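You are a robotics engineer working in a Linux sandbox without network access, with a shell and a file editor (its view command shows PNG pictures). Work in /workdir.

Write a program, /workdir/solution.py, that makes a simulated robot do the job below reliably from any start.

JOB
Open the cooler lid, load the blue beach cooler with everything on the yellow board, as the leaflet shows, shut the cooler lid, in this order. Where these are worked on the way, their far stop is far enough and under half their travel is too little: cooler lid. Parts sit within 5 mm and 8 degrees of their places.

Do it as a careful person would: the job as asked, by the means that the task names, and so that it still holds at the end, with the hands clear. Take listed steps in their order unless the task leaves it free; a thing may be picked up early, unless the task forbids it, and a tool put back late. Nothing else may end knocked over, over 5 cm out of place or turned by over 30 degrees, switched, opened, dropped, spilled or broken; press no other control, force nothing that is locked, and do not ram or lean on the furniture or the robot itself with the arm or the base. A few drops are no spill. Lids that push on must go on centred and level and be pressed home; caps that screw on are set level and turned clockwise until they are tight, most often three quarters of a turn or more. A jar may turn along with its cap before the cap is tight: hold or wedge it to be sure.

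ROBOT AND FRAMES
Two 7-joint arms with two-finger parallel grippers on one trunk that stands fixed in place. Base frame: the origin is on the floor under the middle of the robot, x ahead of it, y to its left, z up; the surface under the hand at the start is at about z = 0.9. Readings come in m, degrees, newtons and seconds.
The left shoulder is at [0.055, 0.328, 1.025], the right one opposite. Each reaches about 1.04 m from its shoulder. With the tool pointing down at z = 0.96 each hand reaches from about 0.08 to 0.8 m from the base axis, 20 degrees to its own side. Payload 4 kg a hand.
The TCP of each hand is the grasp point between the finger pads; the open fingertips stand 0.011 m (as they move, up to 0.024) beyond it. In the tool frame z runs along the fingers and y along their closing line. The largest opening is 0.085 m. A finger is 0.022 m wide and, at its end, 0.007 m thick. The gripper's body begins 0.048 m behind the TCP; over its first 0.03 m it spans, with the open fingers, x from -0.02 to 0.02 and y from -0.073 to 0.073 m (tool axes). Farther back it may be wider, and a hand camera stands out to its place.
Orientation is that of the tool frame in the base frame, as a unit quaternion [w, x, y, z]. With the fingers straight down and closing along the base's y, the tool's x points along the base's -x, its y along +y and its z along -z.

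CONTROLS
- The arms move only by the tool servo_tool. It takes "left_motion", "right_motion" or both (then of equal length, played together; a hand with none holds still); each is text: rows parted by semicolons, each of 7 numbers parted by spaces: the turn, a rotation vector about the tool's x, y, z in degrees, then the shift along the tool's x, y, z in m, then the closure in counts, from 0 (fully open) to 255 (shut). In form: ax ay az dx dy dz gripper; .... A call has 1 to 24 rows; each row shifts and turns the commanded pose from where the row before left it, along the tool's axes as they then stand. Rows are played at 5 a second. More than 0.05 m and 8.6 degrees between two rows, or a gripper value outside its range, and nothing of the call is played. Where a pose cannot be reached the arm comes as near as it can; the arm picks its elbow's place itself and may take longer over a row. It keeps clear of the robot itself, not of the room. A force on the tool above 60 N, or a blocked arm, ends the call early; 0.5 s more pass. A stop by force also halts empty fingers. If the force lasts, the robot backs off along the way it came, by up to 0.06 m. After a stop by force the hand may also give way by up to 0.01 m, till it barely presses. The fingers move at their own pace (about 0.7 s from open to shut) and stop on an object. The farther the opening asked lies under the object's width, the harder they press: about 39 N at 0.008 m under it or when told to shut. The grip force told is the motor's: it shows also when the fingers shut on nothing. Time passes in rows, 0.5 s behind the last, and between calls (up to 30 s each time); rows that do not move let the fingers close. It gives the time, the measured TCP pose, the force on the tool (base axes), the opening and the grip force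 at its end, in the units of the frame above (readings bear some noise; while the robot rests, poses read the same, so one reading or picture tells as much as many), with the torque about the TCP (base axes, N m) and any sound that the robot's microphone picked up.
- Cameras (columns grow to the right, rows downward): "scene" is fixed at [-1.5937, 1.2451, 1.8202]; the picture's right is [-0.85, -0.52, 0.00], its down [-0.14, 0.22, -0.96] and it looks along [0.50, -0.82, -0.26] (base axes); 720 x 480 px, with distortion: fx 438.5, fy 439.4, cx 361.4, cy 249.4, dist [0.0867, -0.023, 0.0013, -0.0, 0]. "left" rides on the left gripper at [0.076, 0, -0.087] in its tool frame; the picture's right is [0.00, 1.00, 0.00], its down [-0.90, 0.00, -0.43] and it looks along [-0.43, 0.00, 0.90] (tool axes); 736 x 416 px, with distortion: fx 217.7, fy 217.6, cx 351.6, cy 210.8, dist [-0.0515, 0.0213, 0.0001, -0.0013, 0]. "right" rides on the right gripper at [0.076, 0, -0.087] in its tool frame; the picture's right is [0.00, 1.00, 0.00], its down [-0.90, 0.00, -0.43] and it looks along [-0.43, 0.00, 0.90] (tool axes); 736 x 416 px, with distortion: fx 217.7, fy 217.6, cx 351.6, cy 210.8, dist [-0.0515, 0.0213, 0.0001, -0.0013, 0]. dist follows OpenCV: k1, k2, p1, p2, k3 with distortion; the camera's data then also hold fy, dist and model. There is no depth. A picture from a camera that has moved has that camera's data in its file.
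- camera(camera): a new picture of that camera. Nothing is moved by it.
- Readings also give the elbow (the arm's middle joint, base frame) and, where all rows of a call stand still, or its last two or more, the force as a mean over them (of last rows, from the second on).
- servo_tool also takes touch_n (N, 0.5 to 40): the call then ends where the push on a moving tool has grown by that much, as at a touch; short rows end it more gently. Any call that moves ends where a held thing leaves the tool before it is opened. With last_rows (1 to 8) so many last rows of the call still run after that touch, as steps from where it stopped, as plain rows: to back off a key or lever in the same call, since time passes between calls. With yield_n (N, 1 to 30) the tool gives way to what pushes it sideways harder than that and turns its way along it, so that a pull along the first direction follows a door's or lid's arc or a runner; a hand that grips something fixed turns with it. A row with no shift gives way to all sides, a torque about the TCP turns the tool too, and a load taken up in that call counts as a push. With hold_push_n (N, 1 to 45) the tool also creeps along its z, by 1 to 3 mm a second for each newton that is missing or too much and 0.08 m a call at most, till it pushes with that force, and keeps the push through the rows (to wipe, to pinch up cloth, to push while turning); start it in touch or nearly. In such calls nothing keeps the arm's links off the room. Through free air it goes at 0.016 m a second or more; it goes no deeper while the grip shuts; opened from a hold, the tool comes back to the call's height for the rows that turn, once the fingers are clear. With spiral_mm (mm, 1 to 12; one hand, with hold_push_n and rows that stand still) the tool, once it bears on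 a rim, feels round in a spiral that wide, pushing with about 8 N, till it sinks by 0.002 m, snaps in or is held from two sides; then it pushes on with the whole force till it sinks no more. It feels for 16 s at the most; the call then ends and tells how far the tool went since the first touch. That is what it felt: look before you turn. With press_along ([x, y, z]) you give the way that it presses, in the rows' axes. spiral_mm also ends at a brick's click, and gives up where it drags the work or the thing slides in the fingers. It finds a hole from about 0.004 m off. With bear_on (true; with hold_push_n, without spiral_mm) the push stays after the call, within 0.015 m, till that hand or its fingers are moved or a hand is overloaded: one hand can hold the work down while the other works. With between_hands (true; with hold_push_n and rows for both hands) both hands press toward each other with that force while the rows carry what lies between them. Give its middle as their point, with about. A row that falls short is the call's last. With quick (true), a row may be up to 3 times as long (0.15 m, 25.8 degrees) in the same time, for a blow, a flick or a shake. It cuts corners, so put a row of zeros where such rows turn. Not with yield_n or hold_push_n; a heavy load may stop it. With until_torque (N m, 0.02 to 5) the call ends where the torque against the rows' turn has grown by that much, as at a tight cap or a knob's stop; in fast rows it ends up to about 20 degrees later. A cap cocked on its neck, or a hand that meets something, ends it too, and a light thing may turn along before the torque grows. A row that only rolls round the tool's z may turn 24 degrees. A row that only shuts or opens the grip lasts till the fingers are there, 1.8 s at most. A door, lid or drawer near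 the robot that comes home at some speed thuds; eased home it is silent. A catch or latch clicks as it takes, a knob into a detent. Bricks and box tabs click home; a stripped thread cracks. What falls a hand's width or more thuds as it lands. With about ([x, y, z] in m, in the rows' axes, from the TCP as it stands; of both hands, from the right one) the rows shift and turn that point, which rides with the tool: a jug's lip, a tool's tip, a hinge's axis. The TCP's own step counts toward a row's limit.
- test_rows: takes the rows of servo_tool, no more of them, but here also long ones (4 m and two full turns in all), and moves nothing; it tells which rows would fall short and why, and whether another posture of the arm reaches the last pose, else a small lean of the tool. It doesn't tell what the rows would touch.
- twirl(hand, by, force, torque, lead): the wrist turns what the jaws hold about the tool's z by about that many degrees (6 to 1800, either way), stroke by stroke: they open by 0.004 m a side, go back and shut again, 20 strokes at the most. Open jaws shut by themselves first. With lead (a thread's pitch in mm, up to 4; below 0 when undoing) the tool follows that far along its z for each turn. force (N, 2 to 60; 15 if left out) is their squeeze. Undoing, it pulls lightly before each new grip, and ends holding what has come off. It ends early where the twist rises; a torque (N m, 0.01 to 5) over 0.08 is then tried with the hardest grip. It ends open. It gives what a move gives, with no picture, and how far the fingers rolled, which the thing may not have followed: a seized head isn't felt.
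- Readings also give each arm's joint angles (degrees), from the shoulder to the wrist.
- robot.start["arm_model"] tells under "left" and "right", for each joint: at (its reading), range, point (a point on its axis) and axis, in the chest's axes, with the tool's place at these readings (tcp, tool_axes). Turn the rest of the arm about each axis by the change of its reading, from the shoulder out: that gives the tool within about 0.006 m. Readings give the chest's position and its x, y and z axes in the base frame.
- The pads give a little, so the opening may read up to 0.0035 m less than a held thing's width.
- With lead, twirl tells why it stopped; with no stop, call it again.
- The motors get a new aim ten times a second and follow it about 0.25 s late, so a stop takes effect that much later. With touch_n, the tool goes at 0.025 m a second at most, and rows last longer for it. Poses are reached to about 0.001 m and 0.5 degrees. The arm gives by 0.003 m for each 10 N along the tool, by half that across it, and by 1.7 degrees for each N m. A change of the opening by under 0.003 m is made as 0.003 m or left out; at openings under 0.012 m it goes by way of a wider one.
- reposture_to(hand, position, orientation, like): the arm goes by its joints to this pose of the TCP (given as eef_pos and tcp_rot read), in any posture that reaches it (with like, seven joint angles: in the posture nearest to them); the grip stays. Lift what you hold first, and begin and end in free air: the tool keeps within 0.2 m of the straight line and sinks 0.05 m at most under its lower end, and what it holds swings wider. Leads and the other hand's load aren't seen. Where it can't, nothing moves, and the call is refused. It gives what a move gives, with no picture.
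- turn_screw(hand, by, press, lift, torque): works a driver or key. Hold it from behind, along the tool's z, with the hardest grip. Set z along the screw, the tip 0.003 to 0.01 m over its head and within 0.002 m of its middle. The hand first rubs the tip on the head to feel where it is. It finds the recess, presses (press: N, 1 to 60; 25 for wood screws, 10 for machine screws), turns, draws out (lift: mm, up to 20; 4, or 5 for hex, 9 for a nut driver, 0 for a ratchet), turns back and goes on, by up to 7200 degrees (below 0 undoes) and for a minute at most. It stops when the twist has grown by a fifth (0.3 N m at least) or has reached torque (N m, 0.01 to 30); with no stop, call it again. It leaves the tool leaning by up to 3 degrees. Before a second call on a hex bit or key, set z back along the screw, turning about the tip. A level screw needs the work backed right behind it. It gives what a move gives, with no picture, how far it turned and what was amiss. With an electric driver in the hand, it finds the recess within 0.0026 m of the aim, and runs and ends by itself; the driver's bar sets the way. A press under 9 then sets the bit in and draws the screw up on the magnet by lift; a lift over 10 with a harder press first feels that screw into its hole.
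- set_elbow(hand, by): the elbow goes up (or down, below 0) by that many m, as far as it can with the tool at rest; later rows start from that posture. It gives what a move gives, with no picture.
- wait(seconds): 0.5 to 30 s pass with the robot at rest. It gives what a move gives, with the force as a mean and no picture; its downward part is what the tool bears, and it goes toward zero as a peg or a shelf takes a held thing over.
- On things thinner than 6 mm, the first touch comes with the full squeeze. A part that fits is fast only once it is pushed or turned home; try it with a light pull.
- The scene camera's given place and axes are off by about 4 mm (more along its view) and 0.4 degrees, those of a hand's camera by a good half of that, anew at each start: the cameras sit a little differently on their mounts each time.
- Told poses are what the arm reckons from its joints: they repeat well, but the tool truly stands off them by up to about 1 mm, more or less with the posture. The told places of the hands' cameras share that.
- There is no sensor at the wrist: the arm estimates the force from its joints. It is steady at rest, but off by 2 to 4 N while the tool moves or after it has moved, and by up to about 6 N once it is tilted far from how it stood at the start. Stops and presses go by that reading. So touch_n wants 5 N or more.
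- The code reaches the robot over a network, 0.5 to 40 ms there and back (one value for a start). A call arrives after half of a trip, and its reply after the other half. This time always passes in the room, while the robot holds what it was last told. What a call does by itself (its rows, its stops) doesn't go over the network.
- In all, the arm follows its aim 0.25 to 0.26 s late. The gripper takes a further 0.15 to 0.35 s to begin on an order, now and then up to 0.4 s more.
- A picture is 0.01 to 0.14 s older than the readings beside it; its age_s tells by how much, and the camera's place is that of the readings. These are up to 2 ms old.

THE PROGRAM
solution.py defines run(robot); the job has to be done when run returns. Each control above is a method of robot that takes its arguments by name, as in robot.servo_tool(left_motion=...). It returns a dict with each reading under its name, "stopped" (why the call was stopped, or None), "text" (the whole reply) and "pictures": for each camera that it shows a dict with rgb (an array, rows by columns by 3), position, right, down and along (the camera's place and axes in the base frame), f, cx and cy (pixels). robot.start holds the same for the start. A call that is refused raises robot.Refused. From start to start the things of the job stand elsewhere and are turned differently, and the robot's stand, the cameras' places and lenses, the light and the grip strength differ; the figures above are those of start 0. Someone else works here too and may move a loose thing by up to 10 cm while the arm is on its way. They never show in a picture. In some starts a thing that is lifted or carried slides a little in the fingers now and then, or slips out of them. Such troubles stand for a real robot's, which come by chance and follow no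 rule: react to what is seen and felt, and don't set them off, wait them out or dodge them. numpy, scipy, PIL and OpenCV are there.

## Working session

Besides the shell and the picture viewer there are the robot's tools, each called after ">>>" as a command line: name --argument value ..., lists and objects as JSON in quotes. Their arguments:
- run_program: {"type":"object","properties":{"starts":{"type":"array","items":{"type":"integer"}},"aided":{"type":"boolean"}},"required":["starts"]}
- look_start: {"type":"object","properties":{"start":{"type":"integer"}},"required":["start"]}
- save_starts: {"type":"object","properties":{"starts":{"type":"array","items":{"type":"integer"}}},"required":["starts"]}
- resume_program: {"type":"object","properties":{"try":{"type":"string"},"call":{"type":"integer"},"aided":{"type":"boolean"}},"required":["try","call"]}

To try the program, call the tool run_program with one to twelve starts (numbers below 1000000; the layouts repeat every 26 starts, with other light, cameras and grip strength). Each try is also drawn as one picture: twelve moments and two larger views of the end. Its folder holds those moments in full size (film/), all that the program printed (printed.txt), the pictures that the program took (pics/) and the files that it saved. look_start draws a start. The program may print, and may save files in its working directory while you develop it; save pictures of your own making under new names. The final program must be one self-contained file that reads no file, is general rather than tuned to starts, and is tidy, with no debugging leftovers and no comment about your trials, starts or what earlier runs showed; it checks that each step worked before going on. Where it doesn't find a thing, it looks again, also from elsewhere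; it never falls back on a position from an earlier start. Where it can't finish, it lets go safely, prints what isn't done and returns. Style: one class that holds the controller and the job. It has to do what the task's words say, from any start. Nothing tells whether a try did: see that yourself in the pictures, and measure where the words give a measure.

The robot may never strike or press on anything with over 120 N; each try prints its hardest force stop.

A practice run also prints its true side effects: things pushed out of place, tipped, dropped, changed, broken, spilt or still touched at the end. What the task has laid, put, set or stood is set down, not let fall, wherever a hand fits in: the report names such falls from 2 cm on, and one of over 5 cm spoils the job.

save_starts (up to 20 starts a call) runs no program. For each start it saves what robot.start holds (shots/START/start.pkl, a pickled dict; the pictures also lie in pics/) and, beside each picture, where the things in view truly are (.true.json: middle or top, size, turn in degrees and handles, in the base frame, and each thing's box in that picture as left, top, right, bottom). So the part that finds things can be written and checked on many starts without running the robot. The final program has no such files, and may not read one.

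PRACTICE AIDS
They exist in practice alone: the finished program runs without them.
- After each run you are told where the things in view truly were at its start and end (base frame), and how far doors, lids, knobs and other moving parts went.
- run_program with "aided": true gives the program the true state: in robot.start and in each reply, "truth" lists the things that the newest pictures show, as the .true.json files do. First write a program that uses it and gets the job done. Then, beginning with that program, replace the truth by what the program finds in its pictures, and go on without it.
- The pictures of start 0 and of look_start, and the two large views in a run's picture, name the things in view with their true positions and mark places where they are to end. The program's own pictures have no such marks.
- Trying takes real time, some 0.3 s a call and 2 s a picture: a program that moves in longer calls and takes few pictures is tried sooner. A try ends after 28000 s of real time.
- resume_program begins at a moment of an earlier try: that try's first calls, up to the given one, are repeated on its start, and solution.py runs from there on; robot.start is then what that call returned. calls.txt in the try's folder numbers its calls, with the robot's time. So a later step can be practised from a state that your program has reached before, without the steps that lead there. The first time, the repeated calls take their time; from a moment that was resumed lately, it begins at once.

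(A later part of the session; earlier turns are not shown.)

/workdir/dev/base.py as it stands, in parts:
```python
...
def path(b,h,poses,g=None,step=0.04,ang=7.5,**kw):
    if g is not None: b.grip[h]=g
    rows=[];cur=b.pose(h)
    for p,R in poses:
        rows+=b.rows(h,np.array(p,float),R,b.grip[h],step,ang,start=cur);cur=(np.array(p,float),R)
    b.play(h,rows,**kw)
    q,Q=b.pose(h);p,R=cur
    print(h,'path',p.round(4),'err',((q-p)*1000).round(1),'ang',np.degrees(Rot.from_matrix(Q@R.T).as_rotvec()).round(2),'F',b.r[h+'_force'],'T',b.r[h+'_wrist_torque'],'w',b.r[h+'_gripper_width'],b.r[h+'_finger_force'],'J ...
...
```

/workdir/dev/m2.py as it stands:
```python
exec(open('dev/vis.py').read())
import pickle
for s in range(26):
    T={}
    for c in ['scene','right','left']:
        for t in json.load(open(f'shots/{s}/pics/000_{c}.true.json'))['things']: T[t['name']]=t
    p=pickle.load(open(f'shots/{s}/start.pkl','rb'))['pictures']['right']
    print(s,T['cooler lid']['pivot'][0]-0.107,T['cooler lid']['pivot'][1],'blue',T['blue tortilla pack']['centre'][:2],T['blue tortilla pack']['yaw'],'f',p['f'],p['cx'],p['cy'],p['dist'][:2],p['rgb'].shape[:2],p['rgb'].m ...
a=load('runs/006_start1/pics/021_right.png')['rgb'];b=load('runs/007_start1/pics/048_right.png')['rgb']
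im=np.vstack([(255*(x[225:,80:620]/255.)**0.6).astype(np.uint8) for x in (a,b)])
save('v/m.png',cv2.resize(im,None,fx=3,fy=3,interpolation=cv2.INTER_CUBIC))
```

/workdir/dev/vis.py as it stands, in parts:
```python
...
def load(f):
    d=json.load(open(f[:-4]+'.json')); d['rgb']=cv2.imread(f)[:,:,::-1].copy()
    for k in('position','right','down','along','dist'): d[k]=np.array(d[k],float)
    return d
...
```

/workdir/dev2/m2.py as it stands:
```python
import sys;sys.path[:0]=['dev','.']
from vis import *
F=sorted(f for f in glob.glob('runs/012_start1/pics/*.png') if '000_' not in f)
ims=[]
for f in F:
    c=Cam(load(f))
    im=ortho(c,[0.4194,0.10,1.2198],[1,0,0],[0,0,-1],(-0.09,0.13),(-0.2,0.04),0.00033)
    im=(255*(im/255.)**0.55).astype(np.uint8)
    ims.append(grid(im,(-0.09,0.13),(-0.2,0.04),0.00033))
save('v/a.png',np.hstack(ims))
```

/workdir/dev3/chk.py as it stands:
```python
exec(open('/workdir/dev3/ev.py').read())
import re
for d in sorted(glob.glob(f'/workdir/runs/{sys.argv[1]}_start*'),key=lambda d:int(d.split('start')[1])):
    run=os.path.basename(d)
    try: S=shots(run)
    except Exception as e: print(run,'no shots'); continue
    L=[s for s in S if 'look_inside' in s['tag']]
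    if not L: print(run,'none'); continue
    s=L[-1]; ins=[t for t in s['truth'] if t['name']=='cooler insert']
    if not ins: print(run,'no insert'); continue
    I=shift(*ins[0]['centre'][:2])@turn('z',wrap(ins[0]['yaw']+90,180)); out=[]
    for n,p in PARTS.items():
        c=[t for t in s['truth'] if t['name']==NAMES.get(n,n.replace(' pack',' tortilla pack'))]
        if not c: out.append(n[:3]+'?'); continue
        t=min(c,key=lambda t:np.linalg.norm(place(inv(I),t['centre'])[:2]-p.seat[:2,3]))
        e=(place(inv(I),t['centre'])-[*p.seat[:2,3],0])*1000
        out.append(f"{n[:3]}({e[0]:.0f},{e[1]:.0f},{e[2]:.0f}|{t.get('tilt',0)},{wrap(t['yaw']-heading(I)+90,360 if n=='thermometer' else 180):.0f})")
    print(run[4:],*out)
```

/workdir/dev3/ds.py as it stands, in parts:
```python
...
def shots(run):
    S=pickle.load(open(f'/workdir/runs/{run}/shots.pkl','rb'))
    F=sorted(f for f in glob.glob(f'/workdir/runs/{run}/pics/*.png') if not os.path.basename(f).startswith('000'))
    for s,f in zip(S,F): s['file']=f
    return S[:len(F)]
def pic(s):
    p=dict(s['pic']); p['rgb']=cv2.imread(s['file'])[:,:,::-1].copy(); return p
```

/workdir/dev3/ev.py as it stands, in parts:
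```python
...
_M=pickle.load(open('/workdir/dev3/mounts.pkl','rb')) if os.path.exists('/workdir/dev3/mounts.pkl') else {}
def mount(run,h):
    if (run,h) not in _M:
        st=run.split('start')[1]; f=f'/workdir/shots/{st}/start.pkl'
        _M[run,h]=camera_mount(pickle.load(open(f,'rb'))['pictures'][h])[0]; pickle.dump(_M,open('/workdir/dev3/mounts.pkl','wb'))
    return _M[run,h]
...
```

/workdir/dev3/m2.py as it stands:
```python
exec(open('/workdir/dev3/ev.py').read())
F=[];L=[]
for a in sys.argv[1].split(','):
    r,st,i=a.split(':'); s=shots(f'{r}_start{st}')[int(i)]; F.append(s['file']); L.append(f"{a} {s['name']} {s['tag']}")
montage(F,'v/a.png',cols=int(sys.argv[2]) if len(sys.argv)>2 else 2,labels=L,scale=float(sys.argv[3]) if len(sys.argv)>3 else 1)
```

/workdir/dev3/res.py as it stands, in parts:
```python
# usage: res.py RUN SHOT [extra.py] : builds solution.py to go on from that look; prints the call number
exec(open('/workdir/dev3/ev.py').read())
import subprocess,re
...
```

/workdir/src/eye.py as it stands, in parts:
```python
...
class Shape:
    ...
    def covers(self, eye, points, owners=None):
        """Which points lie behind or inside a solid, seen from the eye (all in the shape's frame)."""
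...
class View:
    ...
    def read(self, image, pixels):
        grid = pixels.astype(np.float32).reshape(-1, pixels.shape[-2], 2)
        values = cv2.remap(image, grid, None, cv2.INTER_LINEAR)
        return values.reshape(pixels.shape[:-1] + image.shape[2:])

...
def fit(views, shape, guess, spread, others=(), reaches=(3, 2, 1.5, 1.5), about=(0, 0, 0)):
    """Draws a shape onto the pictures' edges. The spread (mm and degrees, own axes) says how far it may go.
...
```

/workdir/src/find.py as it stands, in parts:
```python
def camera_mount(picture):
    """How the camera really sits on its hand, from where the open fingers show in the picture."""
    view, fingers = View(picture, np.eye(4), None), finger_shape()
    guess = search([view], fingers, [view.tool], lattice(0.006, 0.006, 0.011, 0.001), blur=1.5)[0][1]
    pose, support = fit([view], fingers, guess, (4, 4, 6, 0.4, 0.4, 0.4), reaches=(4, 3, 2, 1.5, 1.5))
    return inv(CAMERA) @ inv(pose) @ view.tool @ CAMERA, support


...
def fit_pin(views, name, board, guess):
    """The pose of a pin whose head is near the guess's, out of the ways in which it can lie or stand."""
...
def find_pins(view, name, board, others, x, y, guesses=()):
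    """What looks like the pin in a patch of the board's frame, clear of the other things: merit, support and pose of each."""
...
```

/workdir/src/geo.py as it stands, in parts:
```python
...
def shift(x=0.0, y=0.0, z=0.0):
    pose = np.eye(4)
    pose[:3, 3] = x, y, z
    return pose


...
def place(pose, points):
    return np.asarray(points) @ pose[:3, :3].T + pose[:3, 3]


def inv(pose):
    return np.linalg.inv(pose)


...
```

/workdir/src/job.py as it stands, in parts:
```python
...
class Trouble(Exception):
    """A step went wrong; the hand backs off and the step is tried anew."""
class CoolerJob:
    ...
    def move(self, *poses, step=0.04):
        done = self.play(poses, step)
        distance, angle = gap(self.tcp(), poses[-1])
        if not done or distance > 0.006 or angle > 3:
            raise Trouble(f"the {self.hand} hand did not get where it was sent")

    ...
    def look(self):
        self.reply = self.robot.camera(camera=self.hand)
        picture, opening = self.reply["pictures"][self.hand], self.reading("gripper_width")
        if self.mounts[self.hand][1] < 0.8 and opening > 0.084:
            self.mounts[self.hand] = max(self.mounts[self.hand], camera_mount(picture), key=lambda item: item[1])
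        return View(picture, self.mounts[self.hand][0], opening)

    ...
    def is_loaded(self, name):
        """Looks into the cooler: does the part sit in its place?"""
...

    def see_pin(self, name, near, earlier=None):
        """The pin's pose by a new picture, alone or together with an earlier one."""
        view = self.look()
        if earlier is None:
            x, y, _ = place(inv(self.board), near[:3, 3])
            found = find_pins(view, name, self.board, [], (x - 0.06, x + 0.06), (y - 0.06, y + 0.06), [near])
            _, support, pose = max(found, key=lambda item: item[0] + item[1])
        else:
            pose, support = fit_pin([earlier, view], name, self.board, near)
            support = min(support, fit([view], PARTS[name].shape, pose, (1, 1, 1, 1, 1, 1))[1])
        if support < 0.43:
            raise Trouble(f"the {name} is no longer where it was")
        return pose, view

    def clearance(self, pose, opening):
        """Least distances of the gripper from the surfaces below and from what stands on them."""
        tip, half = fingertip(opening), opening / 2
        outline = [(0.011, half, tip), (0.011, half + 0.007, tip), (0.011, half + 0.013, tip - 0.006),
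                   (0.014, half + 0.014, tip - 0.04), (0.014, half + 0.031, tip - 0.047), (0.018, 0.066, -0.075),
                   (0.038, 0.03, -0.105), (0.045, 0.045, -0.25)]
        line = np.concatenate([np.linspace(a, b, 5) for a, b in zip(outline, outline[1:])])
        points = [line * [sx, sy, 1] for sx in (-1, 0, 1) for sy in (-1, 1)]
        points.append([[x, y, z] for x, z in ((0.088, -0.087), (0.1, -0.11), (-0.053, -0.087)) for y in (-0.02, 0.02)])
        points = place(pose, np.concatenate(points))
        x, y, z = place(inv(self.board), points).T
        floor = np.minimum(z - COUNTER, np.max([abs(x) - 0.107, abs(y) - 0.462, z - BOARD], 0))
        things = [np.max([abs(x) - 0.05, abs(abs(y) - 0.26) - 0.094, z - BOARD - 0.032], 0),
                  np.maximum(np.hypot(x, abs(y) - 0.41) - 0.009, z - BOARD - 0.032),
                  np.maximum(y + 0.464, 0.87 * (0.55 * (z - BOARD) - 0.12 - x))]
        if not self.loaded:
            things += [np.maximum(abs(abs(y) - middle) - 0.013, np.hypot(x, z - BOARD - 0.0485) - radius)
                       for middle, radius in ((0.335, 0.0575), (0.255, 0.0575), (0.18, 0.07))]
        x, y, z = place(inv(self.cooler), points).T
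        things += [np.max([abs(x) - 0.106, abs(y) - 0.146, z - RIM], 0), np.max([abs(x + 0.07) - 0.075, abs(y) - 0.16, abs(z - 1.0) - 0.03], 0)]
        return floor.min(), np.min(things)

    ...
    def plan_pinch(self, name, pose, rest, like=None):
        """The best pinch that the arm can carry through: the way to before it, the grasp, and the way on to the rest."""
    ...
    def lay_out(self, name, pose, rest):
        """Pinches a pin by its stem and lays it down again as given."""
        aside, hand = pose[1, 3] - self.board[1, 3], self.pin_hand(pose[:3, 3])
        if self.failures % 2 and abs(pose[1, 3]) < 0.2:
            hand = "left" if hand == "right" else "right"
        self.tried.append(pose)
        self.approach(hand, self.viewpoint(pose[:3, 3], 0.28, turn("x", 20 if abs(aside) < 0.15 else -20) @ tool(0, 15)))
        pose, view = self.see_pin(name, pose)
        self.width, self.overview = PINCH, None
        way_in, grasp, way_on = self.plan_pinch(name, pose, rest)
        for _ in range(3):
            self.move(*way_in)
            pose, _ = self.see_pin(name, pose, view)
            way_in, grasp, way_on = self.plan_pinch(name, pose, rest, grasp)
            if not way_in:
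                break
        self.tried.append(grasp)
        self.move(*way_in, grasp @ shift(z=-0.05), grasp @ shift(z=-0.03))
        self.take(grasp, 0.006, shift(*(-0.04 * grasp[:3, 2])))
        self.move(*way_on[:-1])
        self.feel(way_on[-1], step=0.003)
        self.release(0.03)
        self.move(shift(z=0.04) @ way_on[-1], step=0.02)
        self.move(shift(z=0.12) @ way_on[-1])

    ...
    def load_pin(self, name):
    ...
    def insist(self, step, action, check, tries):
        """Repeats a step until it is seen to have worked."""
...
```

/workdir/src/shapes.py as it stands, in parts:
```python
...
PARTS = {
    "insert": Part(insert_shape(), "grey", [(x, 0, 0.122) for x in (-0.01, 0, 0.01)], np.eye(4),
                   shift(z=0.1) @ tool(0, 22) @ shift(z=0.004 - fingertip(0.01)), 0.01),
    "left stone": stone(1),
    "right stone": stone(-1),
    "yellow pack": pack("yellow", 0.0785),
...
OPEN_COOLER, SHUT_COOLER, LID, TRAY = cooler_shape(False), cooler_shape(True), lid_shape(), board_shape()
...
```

>>> run_program --starts '[26,52,55,58,61,64]' --aided true

```text
start 26: the program ran to its end; ended at 541 s after 306 calls; force stops 0; side effects: none; picture: runs/033_start26/film.png
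truly, at the start (base frame, m): cooler lid middle [0.603, -0.255, 1.078], turned to -0.0 degrees (shut 0.0, open 108.0); cooler insert middle [0.35, -0.246, 0.973], turned 170.0 degrees; warming stone middle [0.34, -0.01, 0.965], turned -90.0 degrees; warming stone middle [0.34, -0.37, 0.965], turned -90.0 degrees; yellow tortilla pack middle [0.34, -0.445, 0.965], turned -90.0 degrees; blue tortilla pack middle [0.34, 0.145, 0.965], turned -90.0 degrees; red tortilla pack middle [0.34, -0.525, 0.965], turned -90.0 degrees; green tortilla pack middle [0.34, 0.065, 0.965], turned -90.0 degrees; dial thermometer middle [0.258, -0.612, 0.928], turned -63.0 degrees; table marker middle [0.438, 0.163, 0.922], turned 99.0 degrees; cooler handle middle [0.507, -0.255, 1.0], turned to 112.0 degrees (shut 112.0, open 0.0); dial middle [0.54, 0.29, 0.948], turned to 0.0 degrees (shut 0.0, open 355.0); yellow parts board middle [0.34, -0.19, 0.922], turned -90.0 degrees; kitchen timer middle [0.54, 0.29, 0.917], turned -100.0 degrees; beach cooler middle [0.605, -0.255, 0.982], turned -90.0 degrees; middle drawer middle [0.369, -0.368, 0.754], slid to 0.0 (shut 0.0, open 0.38)
truly, at the end (base frame, m): cooler lid middle [0.603, -0.254, 1.078], turned to -0.0 degrees (shut 0.0, open 108.0); table marker middle [0.556, -0.254, 1.009], turned 90.0 degrees
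truly, parts that move: cooler lid turns from 0 (shut) to 108 (open) degrees: -0 at the start, -0 to 108 on the way, -0 at the end; cooler handle turns from 112 (shut) to 0 (open) degrees: 112 at the start, 112 to 112 on the way, 112 at the end; dial turns from 0 (shut) to 355 (open) degrees: 0 at the start, 0 to 0 on the way, 0 at the end; middle drawer slides from 0 (shut) to 380 (open) mm: 0 at the start, 0 to 0 on the way, 0 at the end; press lever turns from 0 (shut) to 183 (open) degrees: 183 at the start, 183 to 183 on the way, 183 at the end; right drawer slides from 0 (shut) to 380 (open) mm: 0 at the start, 0 to 0 on the way, 0 at the end; left drawer slides from 0 (shut) to 380 (open) mm: 0 at the start, 0 to 0 on the way, 0 at the end; kitchen scale tare button slides from 0 (shut) to 2 (open) mm: -0 at the start, -0 to -0 on the way, -0 at the end
The cooler is loaded and shut.
541

start 52: the program ran to its end; ended at 556 s after 331 calls; force stops 0; side effects: none; picture: runs/033_start52/film.png
truly, at the start (base frame, m): cooler lid middle [0.603, -0.255, 1.078], turned to -0.0 degrees (shut 0.0, open 108.0); cooler insert middle [0.35, -0.246, 0.973], turned 170.0 degrees; warming stone middle [0.34, -0.01, 0.965], turned -90.0 degrees; warming stone middle [0.34, -0.37, 0.965], turned -90.0 degrees; yellow tortilla pack middle [0.34, -0.445, 0.965], turned -90.0 degrees; blue tortilla pack middle [0.34, 0.145, 0.965], turned -90.0 degrees; red tortilla pack middle [0.34, -0.525, 0.965], turned -90.0 degrees; green tortilla pack middle [0.34, 0.065, 0.965], turned -90.0 degrees; dial thermometer middle [0.258, -0.612, 0.928], turned -63.0 degrees; table marker middle [0.438, 0.163, 0.922], turned 99.0 degrees; cooler handle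 middle [0.507, -0.255, 1.0], turned to 112.0 degrees (shut 112.0, open 0.0); dial middle [0.54, 0.29, 0.948], turned to 0.0 degrees (shut 0.0, open 355.0); yellow parts board middle [0.34, -0.19, 0.922], turned -90.0 degrees; kitchen timer middle [0.54, 0.29, 0.917], turned -100.0 degrees; beach cooler middle [0.605, -0.255, 0.982], turned -90.0 degrees; middle drawer middle [0.369, -0.368, 0.754], slid to 0.0 (shut 0.0, open 0.38)
truly, at the end (base frame, m): cooler lid middle [0.609, -0.256, 1.078], turned to -0.0 degrees (shut 0.0, open 108.0); table marker middle [0.56, -0.257, 1.009], turned 89.0 degrees
truly, parts that move: cooler lid turns from 0 (shut) to 108 (open) degrees: -0 at the start, -0 to 108 on the way, -0 at the end; cooler handle turns from 112 (shut) to 0 (open) degrees: 112 at the start, 112 to 112 on the way, 112 at the end; dial turns from 0 (shut) to 355 (open) degrees: 0 at the start, 0 to 0 on the way, 0 at the end; middle drawer slides from 0 (shut) to 380 (open) mm: 0 at the start, 0 to 0 on the way, 0 at the end; press lever turns from 0 (shut) to 183 (open) degrees: 183 at the start, 183 to 183 on the way, 183 at the end; right drawer slides from 0 (shut) to 380 (open) mm: 0 at the start, 0 to 0 on the way, 0 at the end; left drawer slides from 0 (shut) to 380 (open) mm: 0 at the start, 0 to 0 on the way, 0 at the end; kitchen scale tare button slides from 0 (shut) to 2 (open) mm: -0 at the start, -0 to -0 on the way, -0 at the end
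481 SLOW lower marker 22
The cooler is loaded and shut.
556

start 55: the program ran to its end; ended at 551 s after 317 calls; force stops 0; side effects: none; picture: runs/033_start55/film.png
truly, at the start (base frame, m): cooler lid middle [0.703, -0.255, 1.078], turned to -0.0 degrees (shut 0.0, open 108.0); cooler insert middle [0.437, -0.173, 0.973], turned -90.0 degrees; warming stone middle [0.436, 0.007, 0.965], turned -90.0 degrees; warming stone middle [0.439, -0.353, 0.965], turned -90.0 degrees; yellow tortilla pack middle [0.439, -0.428, 0.965], turned -90.0 degrees; blue tortilla pack middle [0.435, 0.162, 0.965], turned -90.0 degrees; red tortilla pack middle [0.44, -0.508, 0.965], turned -90.0 degrees; green tortilla pack middle [0.436, 0.082, 0.965], turned -90.0 degrees; dial thermometer middle [0.345, -0.439, 0.928], turned -152.0 degrees; table marker middle [0.371, 0.205, 0.918], turned -46.0 degrees; cooler handle middle [0.607, -0.255, 1.0], turned to 112.0 degrees (shut 112.0, open 0.0); yellow parts board middle [0.437, -0.173, 0.922], turned -90.0 degrees; dial middle [0.64, 0.29, 0.948], turned to 0.0 degrees (shut 0.0, open 355.0); kitchen timer middle [0.64, 0.29, 0.917], turned -100.0 degrees; beach cooler middle [0.705, -0.255, 0.982], turned -90.0 degrees; middle drawer middle [0.469, -0.368, 0.754], slid to 0.0 (shut 0.0, open 0.38)
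truly, at the end (base frame, m): cooler lid middle [0.702, -0.259, 1.078], turned to -0.0 degrees (shut 0.0, open 108.0); table marker middle [0.656, -0.264, 1.009], turned 92.0 degrees
truly, parts that move: cooler lid turns from 0 (shut) to 108 (open) degrees: -0 at the start, -0 to 108 on the way, -0 at the end; cooler handle turns from 112 (shut) to 0 (open) degrees: 112 at the start, 112 to 112 on the way, 112 at the end; dial turns from 0 (shut) to 355 (open) degrees: 0 at the start, 0 to 0 on the way, 0 at the end; middle drawer slides from 0 (shut) to 380 (open) mm: 0 at the start, 0 to 0 on the way, 0 at the end; press lever turns from 0 (shut) to 183 (open) degrees: 183 at the start, 183 to 183 on the way, 183 at the end; left drawer slides from 0 (shut) to 380 (open) mm: 0 at the start, 0 to 0 on the way, 0 at the end
The cooler is loaded and shut.
551

start 58: the program ran to its end; ended at 537 s after 313 calls; force stops 0; side effects: none; picture: runs/033_start58/film.png
truly, at the start (base frame, m): cooler lid middle [0.603, -0.205, 1.078], turned to -0.0 degrees (shut 0.0, open 108.0); cooler insert middle [0.324, -0.159, 0.973], turned 92.0 degrees; warming stone middle [0.34, 0.04, 0.965], turned -90.0 degrees; warming stone middle [0.34, -0.32, 0.965], turned -90.0 degrees; yellow tortilla pack middle [0.34, -0.395, 0.965], turned -90.0 degrees; blue tortilla pack middle [0.34, 0.195, 0.965], turned -90.0 degrees; red tortilla pack middle [0.34, -0.475, 0.965], turned -90.0 degrees; green tortilla pack middle [0.34, 0.115, 0.965], turned -90.0 degrees; dial thermometer middle [0.247, -0.479, 0.928], turned -22.0 degrees; table marker middle [0.4, 0.283, 0.918], turned 87.0 degrees; cooler handle middle [0.507, -0.205, 1.0], turned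 to 112.0 degrees (shut 112.0, open 0.0); dial middle [0.54, 0.34, 0.948], turned to 0.0 degrees (shut 0.0, open 355.0); kitchen timer middle [0.54, 0.34, 0.917], turned -100.0 degrees; yellow parts board middle [0.34, -0.14, 0.922], turned -90.0 degrees; beach cooler middle [0.605, -0.205, 0.982], turned -90.0 degrees; press lever middle [0.659, -0.459, 0.939], turned to 183.0 degrees (shut 0.0, open 183.0)
truly, at the end (base frame, m): cooler lid middle [0.608, -0.2, 1.078], turned to -0.0 degrees (shut 0.0, open 108.0); table marker middle [0.563, -0.197, 1.009], turned 89.0 degrees; cooler leaflet middle [0.336, -0.83, 1.033], turned -91.0 degrees
truly, parts that move: cooler lid turns from 0 (shut) to 108 (open) degrees: -0 at the start, -0 to 108 on the way, -0 at the end; cooler handle turns from 112 (shut) to 0 (open) degrees: 112 at the start, 112 to 112 on the way, 112 at the end; dial turns from 0 (shut) to 355 (open) degrees: 0 at the start, 0 to 0 on the way, 0 at the end; press lever turns from 0 (shut) to 183 (open) degrees: 183 at the start, 183 to 183 on the way, 183 at the end; middle drawer slides from 0 (shut) to 380 (open) mm: 0 at the start, 0 to 0 on the way, 0 at the end; right drawer slides from 0 (shut) to 380 (open) mm: 0 at the start, 0 to 0 on the way, 0 at the end; left drawer slides from 0 (shut) to 380 (open) mm: 0 at the start, 0 to 0 on the way, 0 at the end; kitchen scale tare button slides from 0 (shut) to 2 (open) mm: -0 at the start, -0 to -0 on the way, -0 at the end
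The cooler is loaded and shut.
537

start 61: the program ran to its end; ended at 530 s after 304 calls; force stops 0; side effects: none; picture: runs/033_start61/film.png
truly, at the start (base frame, m): cooler lid middle [0.703, -0.255, 1.078], turned to -0.0 degrees (shut 0.0, open 108.0); cooler insert middle [0.416, -0.183, 0.973], turned 95.0 degrees; warming stone middle [0.436, 0.012, 0.965], turned -90.0 degrees; warming stone middle [0.433, -0.348, 0.965], turned -90.0 degrees; yellow tortilla pack middle [0.433, -0.423, 0.965], turned -90.0 degrees; blue tortilla pack middle [0.437, 0.167, 0.965], turned -90.0 degrees; red tortilla pack middle [0.432, -0.503, 0.965], turned -90.0 degrees; green tortilla pack middle [0.436, 0.087, 0.965], turned -90.0 degrees; table marker middle [0.355, 0.265, 0.918], turned -75.0 degrees; cooler handle middle [0.607, -0.255, 1.0], turned to 112.0 degrees (shut 112.0, open 0.0); yellow parts board middle [0.434, -0.168, 0.922], turned -90.0 degrees; dial middle [0.64, 0.29, 0.948], turned to 0.0 degrees (shut 0.0, open 355.0); kitchen timer middle [0.64, 0.29, 0.917], turned -100.0 degrees; beach cooler middle [0.705, -0.255, 0.982], turned -90.0 degrees; middle drawer middle [0.469, -0.368, 0.754], slid to 0.0 (shut 0.0, open 0.38)
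truly, at the end (base frame, m): cooler lid middle [0.861, -0.258, 1.166], turned to 108.0 degrees (shut 0.0, open 108.0); cooler insert middle [0.709, -0.258, 0.979], turned 90.0 degrees; warming stone middle [0.71, -0.149, 0.991], turned -90.0 degrees; warming stone middle [0.71, -0.368, 0.991], turned -90.0 degrees; yellow tortilla pack middle [0.711, -0.179, 0.991], turned -90.0 degrees; blue tortilla pack middle [0.71, -0.223, 0.991], turned -90.0 degrees; red tortilla pack middle [0.71, -0.293, 0.991], turned -90.0 degrees; green tortilla pack middle [0.707, -0.337, 0.991], turned -90.0 degrees; dial thermometer middle [0.432, -0.539, 0.941], turned -173.0 degrees; table marker middle [0.355, 0.265, 0.918], turned -75.0 degrees; dial middle [0.64, 0.29, 0.948], turned to 0.0 degrees (shut 0.0, open 355.0); kitchen timer middle [0.64, 0.29, 0.917], turned -100.0 degrees; tortilla middle [0.665, 0.05, 0.906], its own corners [[0.718, 0.005, 0.906], [0.71, 0.103, 0.906], [0.611, 0.095, 0.906], [0.62, -0.004, 0.906]], 100% lying open; white plate middle [0.665, 0.05, 0.91], turned -90.0 degrees; left drawer middle [0.469, 0.105, 0.754], slid to 0.0 (shut 0.0, open 0.38)
truly, parts that move: cooler lid turns from 0 (shut) to 108 (open) degrees: -0 at the start, -0 to 108 on the way, 108 at the end; cooler handle turns from 112 (shut) to 0 (open) degrees: 112 at the start, 112 to 112 on the way, 112 at the end; dial turns from 0 (shut) to 355 (open) degrees: 0 at the start, 0 to 0 on the way, 0 at the end; middle drawer slides from 0 (shut) to 380 (open) mm: 0 at the start, 0 to 0 on the way, 0 at the end; press lever turns from 0 (shut) to 183 (open) degrees: 183 at the start, 183 to 183 on the way, 183 at the end; left drawer slides from 0 (shut) to 380 (open) mm: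 0 at the start, 0 to 0 on the way, 0 at the end; right drawer slides from 0 (shut) to 380 (open) mm: 0 at the start, 0 to 0 on the way, 0 at the end; kitchen scale tare button slides from 0 (shut) to 2 (open) mm: -0 at the start, -0 to -0 on the way, -0 at the end
thermometer: the fingers did not close on the part
   at 294 shot 38 load_pin>lay_out>take
thermometer: the part slipped out of the fingers
   at 321 shot 42 load_pin>lay_out>move>play>play
thermometer: the thermometer is no longer where it was
   at 340 shot 46 load_pin>lay_out>see_pin>see_pin
thermometer: the thermometer is no longer where it was
   at 361 shot 50 load_pin>lay_out>see_pin>see_pin
thermometer: the thermometer is no longer where it was
   at 382 shot 54 load_pin>lay_out>see_pin>see_pin
thermometer: the thermometer is no longer where it was
   at 430 shot 63 load_pin>lay_out>see_pin>see_pin
thermometer: the thermometer is no longer where it was
   at 479 shot 72 load_pin>lay_out>see_pin>see_pin
513 OFF locate thermometer [-57. 840. -18.] -107
517 OFF pin thermometer [-79. 804. -12.] -123
thermometer: the thermometer is no longer where it was
   at 522 shot 81 load_pin>lay_out>see_pin>see_pin
thermometer: the left hand did not get where it was sent
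   at 528 shot 81 is_loaded>look_inside>travel>move
Not done: thermometer, marker, turn the dial upright, shut the lid
530

start 64: the program ran to its end; ended at 518 s after 300 calls; force stops 0; side effects: none; picture: runs/033_start64/film.png
truly, at the start (base frame, m): cooler lid middle [0.653, -0.155, 1.078], turned to -0.0 degrees (shut 0.0, open 108.0); cooler insert middle [0.38, -0.1, 0.973], turned -83.0 degrees; warming stone middle [0.388, 0.105, 0.965], turned -89.0 degrees; warming stone middle [0.391, -0.255, 0.965], turned -89.0 degrees; yellow tortilla pack middle [0.392, -0.33, 0.965], turned -89.0 degrees; blue tortilla pack middle [0.386, 0.26, 0.965], turned -89.0 degrees; red tortilla pack middle [0.392, -0.41, 0.965], turned -89.0 degrees; green tortilla pack middle [0.387, 0.18, 0.965], turned -89.0 degrees; dial thermometer middle [0.48, -0.403, 0.928], turned -5.0 degrees; table marker middle [0.47, 0.192, 0.918], turned 6.0 degrees; dial middle [0.59, 0.39, 0.948], turned to 0.0 degrees (shut 0.0, open 355.0); cooler handle middle [0.557, -0.155, 1.0], turned to 112.0 degrees (shut 112.0, open 0.0); kitchen timer middle [0.59, 0.39, 0.917], turned -100.0 degrees; yellow parts board middle [0.389, -0.075, 0.922], turned -89.0 degrees; beach cooler middle [0.655, -0.155, 0.982], turned -90.0 degrees; tortilla middle [0.615, 0.15, 0.906], its own corners [[0.668, 0.105, 0.906], [0.66, 0.203, 0.906], [0.561, 0.195, 0.906], [0.57, 0.096, 0.906]], 100% lying open
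truly, at the end (base frame, m): cooler lid middle [0.653, -0.153, 1.078], turned to -0.0 degrees (shut 0.0, open 108.0); table marker middle [0.604, -0.154, 1.009], turned 90.0 degrees; cooler leaflet middle [0.375, -0.79, 1.033], turned -90.0 degrees
truly, parts that move: cooler lid turns from 0 (shut) to 108 (open) degrees: -0 at the start, -0 to 108 on the way, -0 at the end; dial turns from 0 (shut) to 355 (open) degrees: 0 at the start, 0 to 0 on the way, 0 at the end; cooler handle turns from 112 (shut) to 0 (open) degrees: 112 at the start, 112 to 112 on the way, 112 at the end; middle drawer slides from 0 (shut) to 380 (open) mm: 0 at the start, 0 to 0 on the way, 0 at the end; press lever turns from 0 (shut) to 183 (open) degrees: 183 at the start, 183 to 183 on the way, 183 at the end; left drawer slides from 0 (shut) to 380 (open) mm: 0 at the start, 0 to 0 on the way, 0 at the end
The cooler is loaded and shut.
518
```

```bash
cd /workdir && python3 dev3/chk.py 033; grep -n -A70 "STEP thermometer" runs/033_start61/log.txt | cut -c1-220 | head -90; python3 dev3/m2.py 033:61:36,033:61:38,033:61:40,033:61:42,033:61:44,033:61:46 2
```

```text
start26 ins(0,0,979|0,0) lef(1,1,991|0,1) rig(1,1,991|0,0) yel(1,1,991|0,0) blu(0,-2,991|0,0) gre(1,-1,991|0,0) red(1,1,991|0,0) the(0,0,1002|2,-1) mar(0,0,1009|0,0)
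start52 ins(0,-0,979|0,0) lef(-1,1,991|0,0) rig(1,-1,991|0,1) yel(-0,1,991|0,0) blu(-1,-1,991|0,1) gre(0,0,991|0,1) red(-1,2,991|0,0) the(1,1,1002|0,-1) mar(1,0,1009|0,0)
start55 ins(-0,0,979|0,0) lef(-1,1,991|0,1) rig(1,0,991|0,0) yel(0,1,991|0,0) blu(-0,-0,991|0,0) gre(2,-1,991|0,1) red(0,1,991|0,0) the(0,1,1002|1,-1) mar(-0,-1,1009|2,1)
start58 ins(0,0,979|0,0) lef(1,-0,991|0,0) rig(0,-0,991|0,0) yel(0,1,991|0,0) blu(1,-1,991|0,0) gre(-1,-1,991|0,0) red(-1,0,991|0,0) the(0,0,1002|0,1) mar(-0,1,1009|2,-1)
start61 ins(0,0,979|0,0) lef(1,-0,991|0,0) rig(1,-0,991|0,0) yel(2,1,991|0,0) blu(1,-0,991|0,0) gre(-2,-1,991|0,0) red(1,1,991|0,0) the? mar(-306,523,918|90,15)
start64 ins(0,0,979|0,0) lef(0,1,991|0,0) rig(1,0,991|0,0) yel(1,1,991|0,0) blu(0,-1,991|0,0) gre(-1,0,991|0,0) red(0,2,991|0,0) the(-0,0,1002|2,1) mar(-1,0,1009|0,0)
203: 276.4 STEP thermometer
204- 279.3 move travel r [ 0.39  -0.488  1.179] e [-1.1  1.1 -0.6] F [-0.4, 1.2, 0.8] w 0.0847 0.0 J [-11  -3  20  87  -7  83  31] 
205- 279.3   LOOK 36 thermometer locate_pin<locate_pin
206- 279.3      locate thermometer [0.511, -0.556, 0.928] -39.0 90 err [ 3.5 -2.4 -0.4] 0
207- 282.7 move travel r [ 0.439 -0.51   1.093] e [ 0.6 -0.  -1. ] F [-2.6, -1.2, 3.0] w 0.0847 0.1 J [ -5   0  10 103  18  58  10] 
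208- 282.7   LOOK 37 thermometer see_pin<see_pin
209- 282.7      pin thermometer [0.511, -0.556, 0.928] -39.0 90 err [ 2.7 -1.9 -0.4] 0
210- 288.1 move lay_out r [ 0.517 -0.554  1.029] e [-0.5  0.4  1.1] F [-0.9, 1.0, 1.0] w 0.0157 0.0 J [-24  28   4  72  -2  80  77] 
211- 288.1   LOOK 38 thermometer see_pin<see_pin
212- 288.1      pin thermometer [0.511, -0.556, 0.928] -39.0 90 err [ 1.4 -1.4 -0.4] 0
213- 290.2 move lay_out r [ 0.516 -0.553  0.974] e [ 0.3 -0.2  0. ] F [0.0, 1.2, 2.2] w 0.0157 0.1 J [-24  30   3  80  -1  70  79] 
214- 292.1 feel take r [ 0.516 -0.554  0.944] e [-0.   0.2 -0.8] F [0.8, 1.4, 2.7] w 0.0157 0.0 J [-25  32   2  83  -2  66  79] 
215- 293.2 grip take r [ 0.516 -0.553  0.943] e [0.  0.  0.1] F [0.9, 1.3, 2.7] w 0.0 23.8 J [-25  32   2  83  -2  66  79] 
216- 294.5 grip take r [ 0.516 -0.553  0.943] e [0. 0. 0.] F [0.8, 1.3, 2.7] w 0.0159 0.1 J [-25  32   2  83  -2  66  79] 
217- 294.5 TROUBLE the fingers did not close on the part ['load_pin', 'lay_out', 'take']
218- 297.2 back_off back_off r [ 0.516 -0.553  1.14 ] e [-1.1  0.7 -0.2] F [0.5, -1.1, 0.4] w 0.0159 0.1 J [-25  28   2  53  -1 100  78] 
219- 298.9 grip back_off r [ 0.514 -0.553  1.14 ] e [-0.1  0.1 -0.2] F [0.2, -1.2, 0.9] w 0.0853 0.1 J [-25  28   2  53  -1 100  78] 
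220- 301.8 move travel r [ 0.645 -0.258  1.176] e [ 1.4 -0.1  0. ] F [-1.5, 0.3, 1.6] w 0.0853 0.1 J [13 20  6 63  2 72 -8] 
221- 301.8   LOOK 39 thermometer look_inside<is_loaded
222- 304.5 move travel r [ 0.39  -0.389  1.16 ] e [ 0.  -1.2  1.2] F [-0.3, -1.2, 1.2] w 0.0853 0.0 J [ 16  -8   4  99  25  79 -12] 
223- 304.5   LOOK 40 thermometer locate_pin<locate_pin
224- 304.5      locate thermometer [0.474, -0.542, 0.928] -42.0 90 err [ 2.5 -2.1 -0.4] 0
225- 308.0 move travel r [ 0.401 -0.495  1.092] e [-0.4 -0.4  0. ] F [-0.9, -0.4, 2.0] w 0.0853 0.0 J [  8  -6  19 108  21  60   7] 
226- 308.0   LOOK 41 thermometer see_pin<see_pin
227- 308.0      pin thermometer [0.474, -0.542, 0.928] -42.0 90 err [ 0.8 -0.9 -0.4] 0
228- 313.1 move lay_out r [ 0.476 -0.542  1.029] e [-0.3  0.  -0. ] F [-0.3, 0.2, 1.8] w 0.0165 0.1 J [-10  23  25  82 -10  77  85] 
229- 313.1   LOOK 42 thermometer see_pin<see_pin
230- 313.1      pin thermometer [0.474, -0.542, 0.928] -42.0 90 err [ 0.8 -2.2 -0.4] 0
231- 314.9 move lay_out r [ 0.476 -0.543  0.976] e [-0.4  0.4 -0.9] F [-0.1, 1.3, 2.5] w 0.0165 0.0 J [-11  26  25  89 -12  68  84] 
232- 316.6 feel take r [ 0.476 -0.543  0.946] e [ 0.5 -0.2  0.4] F [0.2, 0.5, 4.2] w 0.0165 0.1 J [-10  28  26  92 -13  64  86] 
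233- 317.9 grip take r [ 0.476 -0.544  0.946] e [-0.1  0.   0.1] F [0.2, 0.4, 4.3] w 0.0055 27.1 J [-10  28  26  92 -13  64  86] 
234- 319.3 move take r [ 0.476 -0.544  0.986] e [0.1 0.8 0.3] F [-0.2, 0.2, -0.9] w 0.0055 27.7 J [-10  25  26  87 -11  70  84] 
235- 320.6 move lay_out r [ 0.435 -0.067  0.978] e [  28.8 -342.    23.1] F [0.6, -1.3, 2.5] w 0.0 23.2 J [ 4 17 19 96 -6 68 78] stopped in row 5 (right hand): the held thing left the tool; the commanded pose is now the 
236- 320.6 TROUBLE the part slipped out of the fingers ['load_pin', 'lay_out', 'move', 'play', 'play']
237- 321.3 grip back_off r [ 0.464 -0.41   1.001] e [0.1 0.2 0.4] F [0.3, -1.1, 2.4] w 0.0 22.9 J [ 4 17 19 96 -6 68 78] 
238- 323.4 back_off back_off r [ 0.464 -0.409  1.14 ] e [-0.2 -0.5 -0.3] F [0.9, 0.8, -0.5] w 0.0 23.5 J [ 3 13 19 74 -4 93 76] 
239- 325.2 grip back_off r [ 0.464 -0.41   1.14 ] e [ 0.1 -0.1  0.1] F [0.6, 0.8, -0.5] w 0.0853 0.1 J [ 3 13 19 74 -4 93 76] 
240- 328.0 move travel r [ 0.645 -0.258  1.176] e [0.4 0.9 0.1] F [0.2, 0.2, 1.2] w 0.0853 0.0 J [25 21 27 63 -9 72 -1] 
241- 328.0   LOOK 43 thermometer look_inside<is_loaded
242- 330.9 move travel r [ 0.39  -0.488  1.179] e [-0.7 -0.1  0.4] F [0.0, -0.8, 1.2] w 0.0853 0.1 J [ 8 -4 37 87 -5 83 30] 
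243- 330.9   LOOK 44 thermometer locate_pin<locate_pin
244- 330.9      locate thermometer [0.432, -0.539, 0.941] -173.0 180 err [ 2.1 -1.5 -0.3] -1
245- 334.0 move travel r [ 0.369 -0.481  1.091] e [-0.5 -0.5 -0.2] F [-1.6, -0.3, 2.0] w 0.0853 0.2 J [ 10 -11  18 113  24  62   2] 
246- 334.0   LOOK 45 thermometer see_pin<see_pin
247- 334.0      pin thermometer [0.432, -0.539, 0.941] -173.0 180 err [ 1.9 -1.  -0.5] 0
248- 340.5 move lay_out r [ 0.433 -0.465  1.027] e [0.4 0.  0.5] F [-1.4, 0.4, 2.4] w 0.0159 0.1 J [ 20  17  10 108  44  72  58] 
249- 340.5   LOOK 46 thermometer see_pin<see_pin
250- 340.5 TROUBLE the thermometer is no longer where it was ['load_pin', 'lay_out', 'see_pin', 'see_pin']
251- 343.1 back_off back_off r [ 0.434 -0.465  1.14 ] e [-1.1  0.3  0.7] F [-2.2, -1.0, -0.5] w 0.0159 0.1 J [20 10  9 94 43 87 72] 
252- 344.9 grip back_off r [ 0.433 -0.465  1.141] e [ 0.1  0.1 -0.2] F [-2.3, -1.0, -0.6] w 0.0847 0.1 J [20 10  9 94 43 87 72] 
253- 348.8 move travel r [ 0.645 -0.258  1.176] e [0.3 0.2 0.2] F [-2.2, -1.0, -1.5] w 0.0847 0.1 J [19 21 17 63 -4 72 -5] 
254- 348.8   LOOK 47 thermometer look_inside<is_loaded
255- 351.4 move travel r [ 0.39  -0.389  1.16 ] e [-0.5 -0.5 -1.9] F [-0.4, 0.0, 2.0] w 0.0847 0.0 J [ 30  -9  15 100  27  80 -15] 
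256- 351.4   LOOK 48 thermometer locate_pin<locate_pin
257- 351.4      locate thermometer [0.432, -0.539, 0.941] -173.0 180 err [ 1.7 -1.7 -0.5] 0
258- 354.8 move travel r [ 0.369 -0.481  1.09 ] e [0.1 0.7 0.5] F [-2.3, -0.5, 2.8] w 0.0847 0.1 J [ 23 -13  28 113  27  63  -2] 
259- 354.8   LOOK 49 thermometer see_pin<see_pin
260- 354.8      pin thermometer [0.432, -0.539, 0.941] -173.0 180 err [ 2.1 -0.7 -0.6] -1
261- 361.2 move lay_out r [ 0.435 -0.464  1.027] e [ 0.1 -0.2 -0.4] F [-0.9, 0.9, 3.4] w 0.0157 0.0 J [ 30  18  22 108  41  69  62] 
262- 361.2   LOOK 50 thermometer see_pin<see_pin
263- 361.2 TROUBLE the thermometer is no longer where it was ['load_pin', 'lay_out', 'see_pin', 'see_pin']
264- 363.8 back_off back_off r [ 0.435 -0.465  1.14 ] e [-0.6 -0.3  0.9] F [-1.5, -1.2, 0.9] w 0.0157 0.2 J [30 11 21 94 41 86 74] 
265- 365.5 grip back_off r [ 0.434 -0.465  1.141] e [ 0.1 -0.1 -0.3] F [-0.8, -0.7, 0.9] w 0.0853 0.1 J [30 11 21 94 41 86 74] 
266- 369.4 move travel r [ 0.645 -0.258  1.176] e [-0.8  0.5  0.2] F [-1.3, 0.1, 0.7] w 0.0853 0.0 J [ 28  21  31  64 -10  72   0] 
267- 369.4   LOOK 51 thermometer look_inside<is_loaded
268- 372.3 move travel r [ 0.39  -0.488  1.179] e [ 0.8 -1.4 -0.2] F [0.5, 0.7, 0.8] w 0.0853 0.0 J [11 -4 40 87 -5 83 30] 
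269- 372.3   LOOK 52 thermometer locate_pin<locate_pin
270- 372.3      locate thermometer [0.432, -0.539, 0.941] -173.0 180 err [ 2.2 -2.3 -0.2] -1
271- 375.1 move travel r [ 0.369 -0.481  1.091] e [-0.3  0.5 -0.5] F [-3.1, -1.1, 1.5] w 0.0853 0.0 J [ 16 -12  23 113  25  62   1] 
272- 375.1   LOOK 53 thermometer see_pin<see_pin
273- 375.1      pin thermometer [0.432, -0.539, 0.941] -173.0 180 err [ 2.  -0.9 -0.9] -1
```

View /workdir/v/a.png

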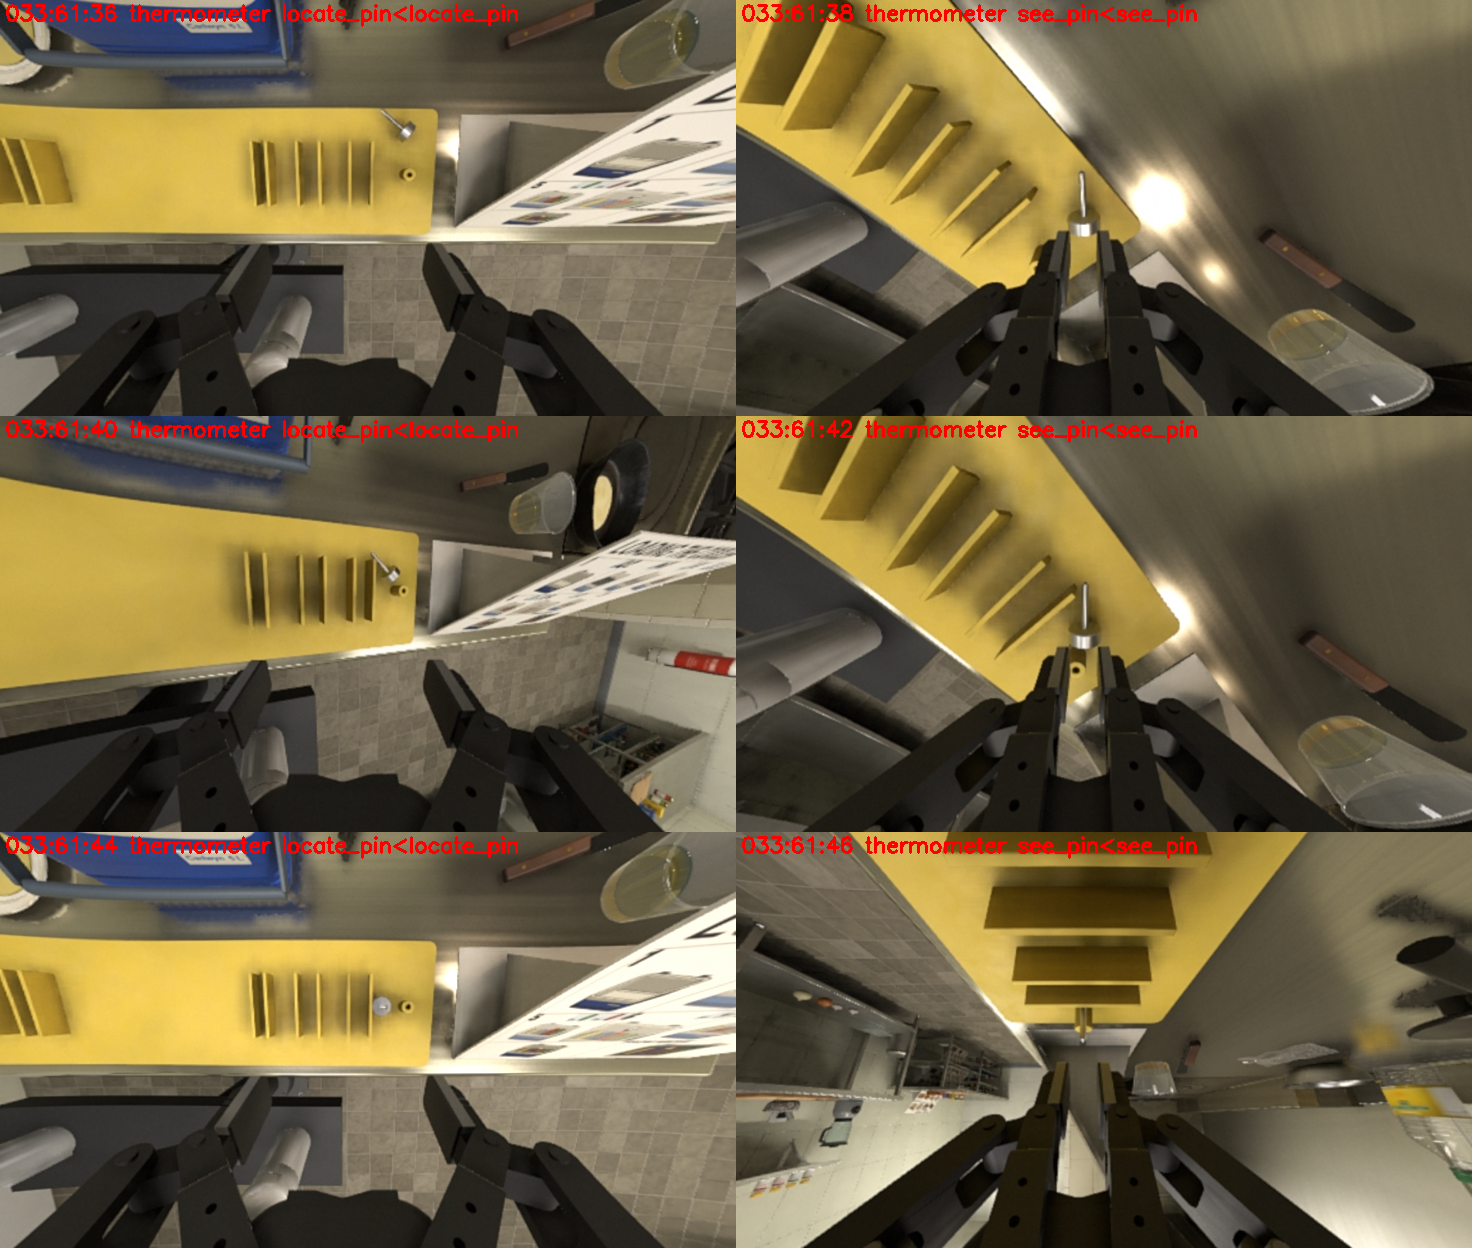

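```bash
cd /workdir && python3 - <<'E'
import re
p='src/job.py'; s=open(p).read()
old=s[s.index("    def see_pin(self"):s.index("    def clearance(self")]
new='''    def see_pin(self, name, near, earlier=None):
        """The pin's pose by a new picture, alone or together with an earlier one."""
        view, shape = self.look(), PARTS[name].shape
        if earlier is None:
            x, y, _ = place(inv(self.board), near[:3, 3])
            found = find_pins(view, name, self.board, [], (x - 0.06, x + 0.06), (y - 0.06, y + 0.06), [near])
            _, support, pose = max(found, key=lambda item: item[0] + item[1])
        elif TRAY.covers(place(inv(self.board), view.pose[:3, 3]), place(inv(self.board) @ near, shape.ends[:, 0])).mean() > 0.4:
            return near, earlier
        else:
            pose, support = fit_pin([earlier, view], name, self.board, near)
            support = min(support, fit([view], shape, pose, (1, 1, 1, 1, 1, 1))[1])
        if support < 0.43:
            raise Trouble(f"the {name} is no longer where it was")
        return pose, view

'''
s=s.replace(old,new)
old=s[s.index("        way_in, grasp, way_on = self.plan_pinch(name, pose, rest)\n"):s.index("        self.move(*way_in, grasp @ shift(z=-0.05), grasp @ shift(z=-0.03))")]
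new='''        way_in, grasp, way_on = self.plan_pinch(name, pose, rest)
        try:
            for _ in range(3):
                self.move(*way_in)
                pose, _ = self.see_pin(name, pose, view)
                way_in, grasp, way_on = self.plan_pinch(name, pose, rest, grasp)
                if not way_in:
                    break
        finally:
            self.tried.append(grasp)
'''
s=s.replace(old,new)
open(p,'w').write(s)
E
cat > dev3/x5.py <<'E'
def practice(j):
    name="thermometer"
    print(j.insist(name, lambda: j.load_pin(name), lambda: j.is_loaded(name), 4))
E
python3 dev3/res.py 033_start61 43 dev3/x5.py
```

```text
Traceback (most recent call last):
  File "/workdir/dev3/res.py", line 5, in <module>
    M={h:mount(run,h).tolist() for h in ('left','right')}
         ~~~~~^^^^^^^
  File "<string>", line 16, in mount
FileNotFoundError: [Errno 2] No such file or directory: '/workdir/shots/61/start.pkl'
```

```bash
cd /workdir && cat dev3/ds.py; ls runs/033_start61/pics | head -5; python3 - <<'E'
p='dev3/ev.py'; s=open(p).read()
s=s.replace("""        _M[run,h]=camera_mount(pickle.load(open(f,'rb'))['pictures'][h])[0]; pickle""","""        P=[pickle.load(open(f,'rb'))['pictures'][h]] if os.path.exists(f) else [pic(s) for s in shots(run) if s['hand']==h and s['width']>0.084][:3]
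        _M[run,h]=max((camera_mount(p) for p in P),key=lambda m:m[1])[0] if P else np.eye(4); pickle""")
open(p,'w').write(s)
E
python3 dev3/res.py 033_start61 43 dev3/x5.py
```

```text
import pickle,glob,json,cv2,numpy as np,os
def shots(run):
    S=pickle.load(open(f'/workdir/runs/{run}/shots.pkl','rb'))
    F=sorted(f for f in glob.glob(f'/workdir/runs/{run}/pics/*.png') if not os.path.basename(f).startswith('000'))
    for s,f in zip(S,F): s['file']=f
    return S[:len(F)]
def pic(s):
    p=dict(s['pic']); p['rgb']=cv2.imread(s['file'])[:,:,::-1].copy(); return p
000_left.json
000_left.png
000_right.json
000_right.png
000_scene.json
1385 lines
/workdir/runs/033_start61/pics/226_right.png 328.0 look_inside<is_loaded
194 328.0 s camera
```

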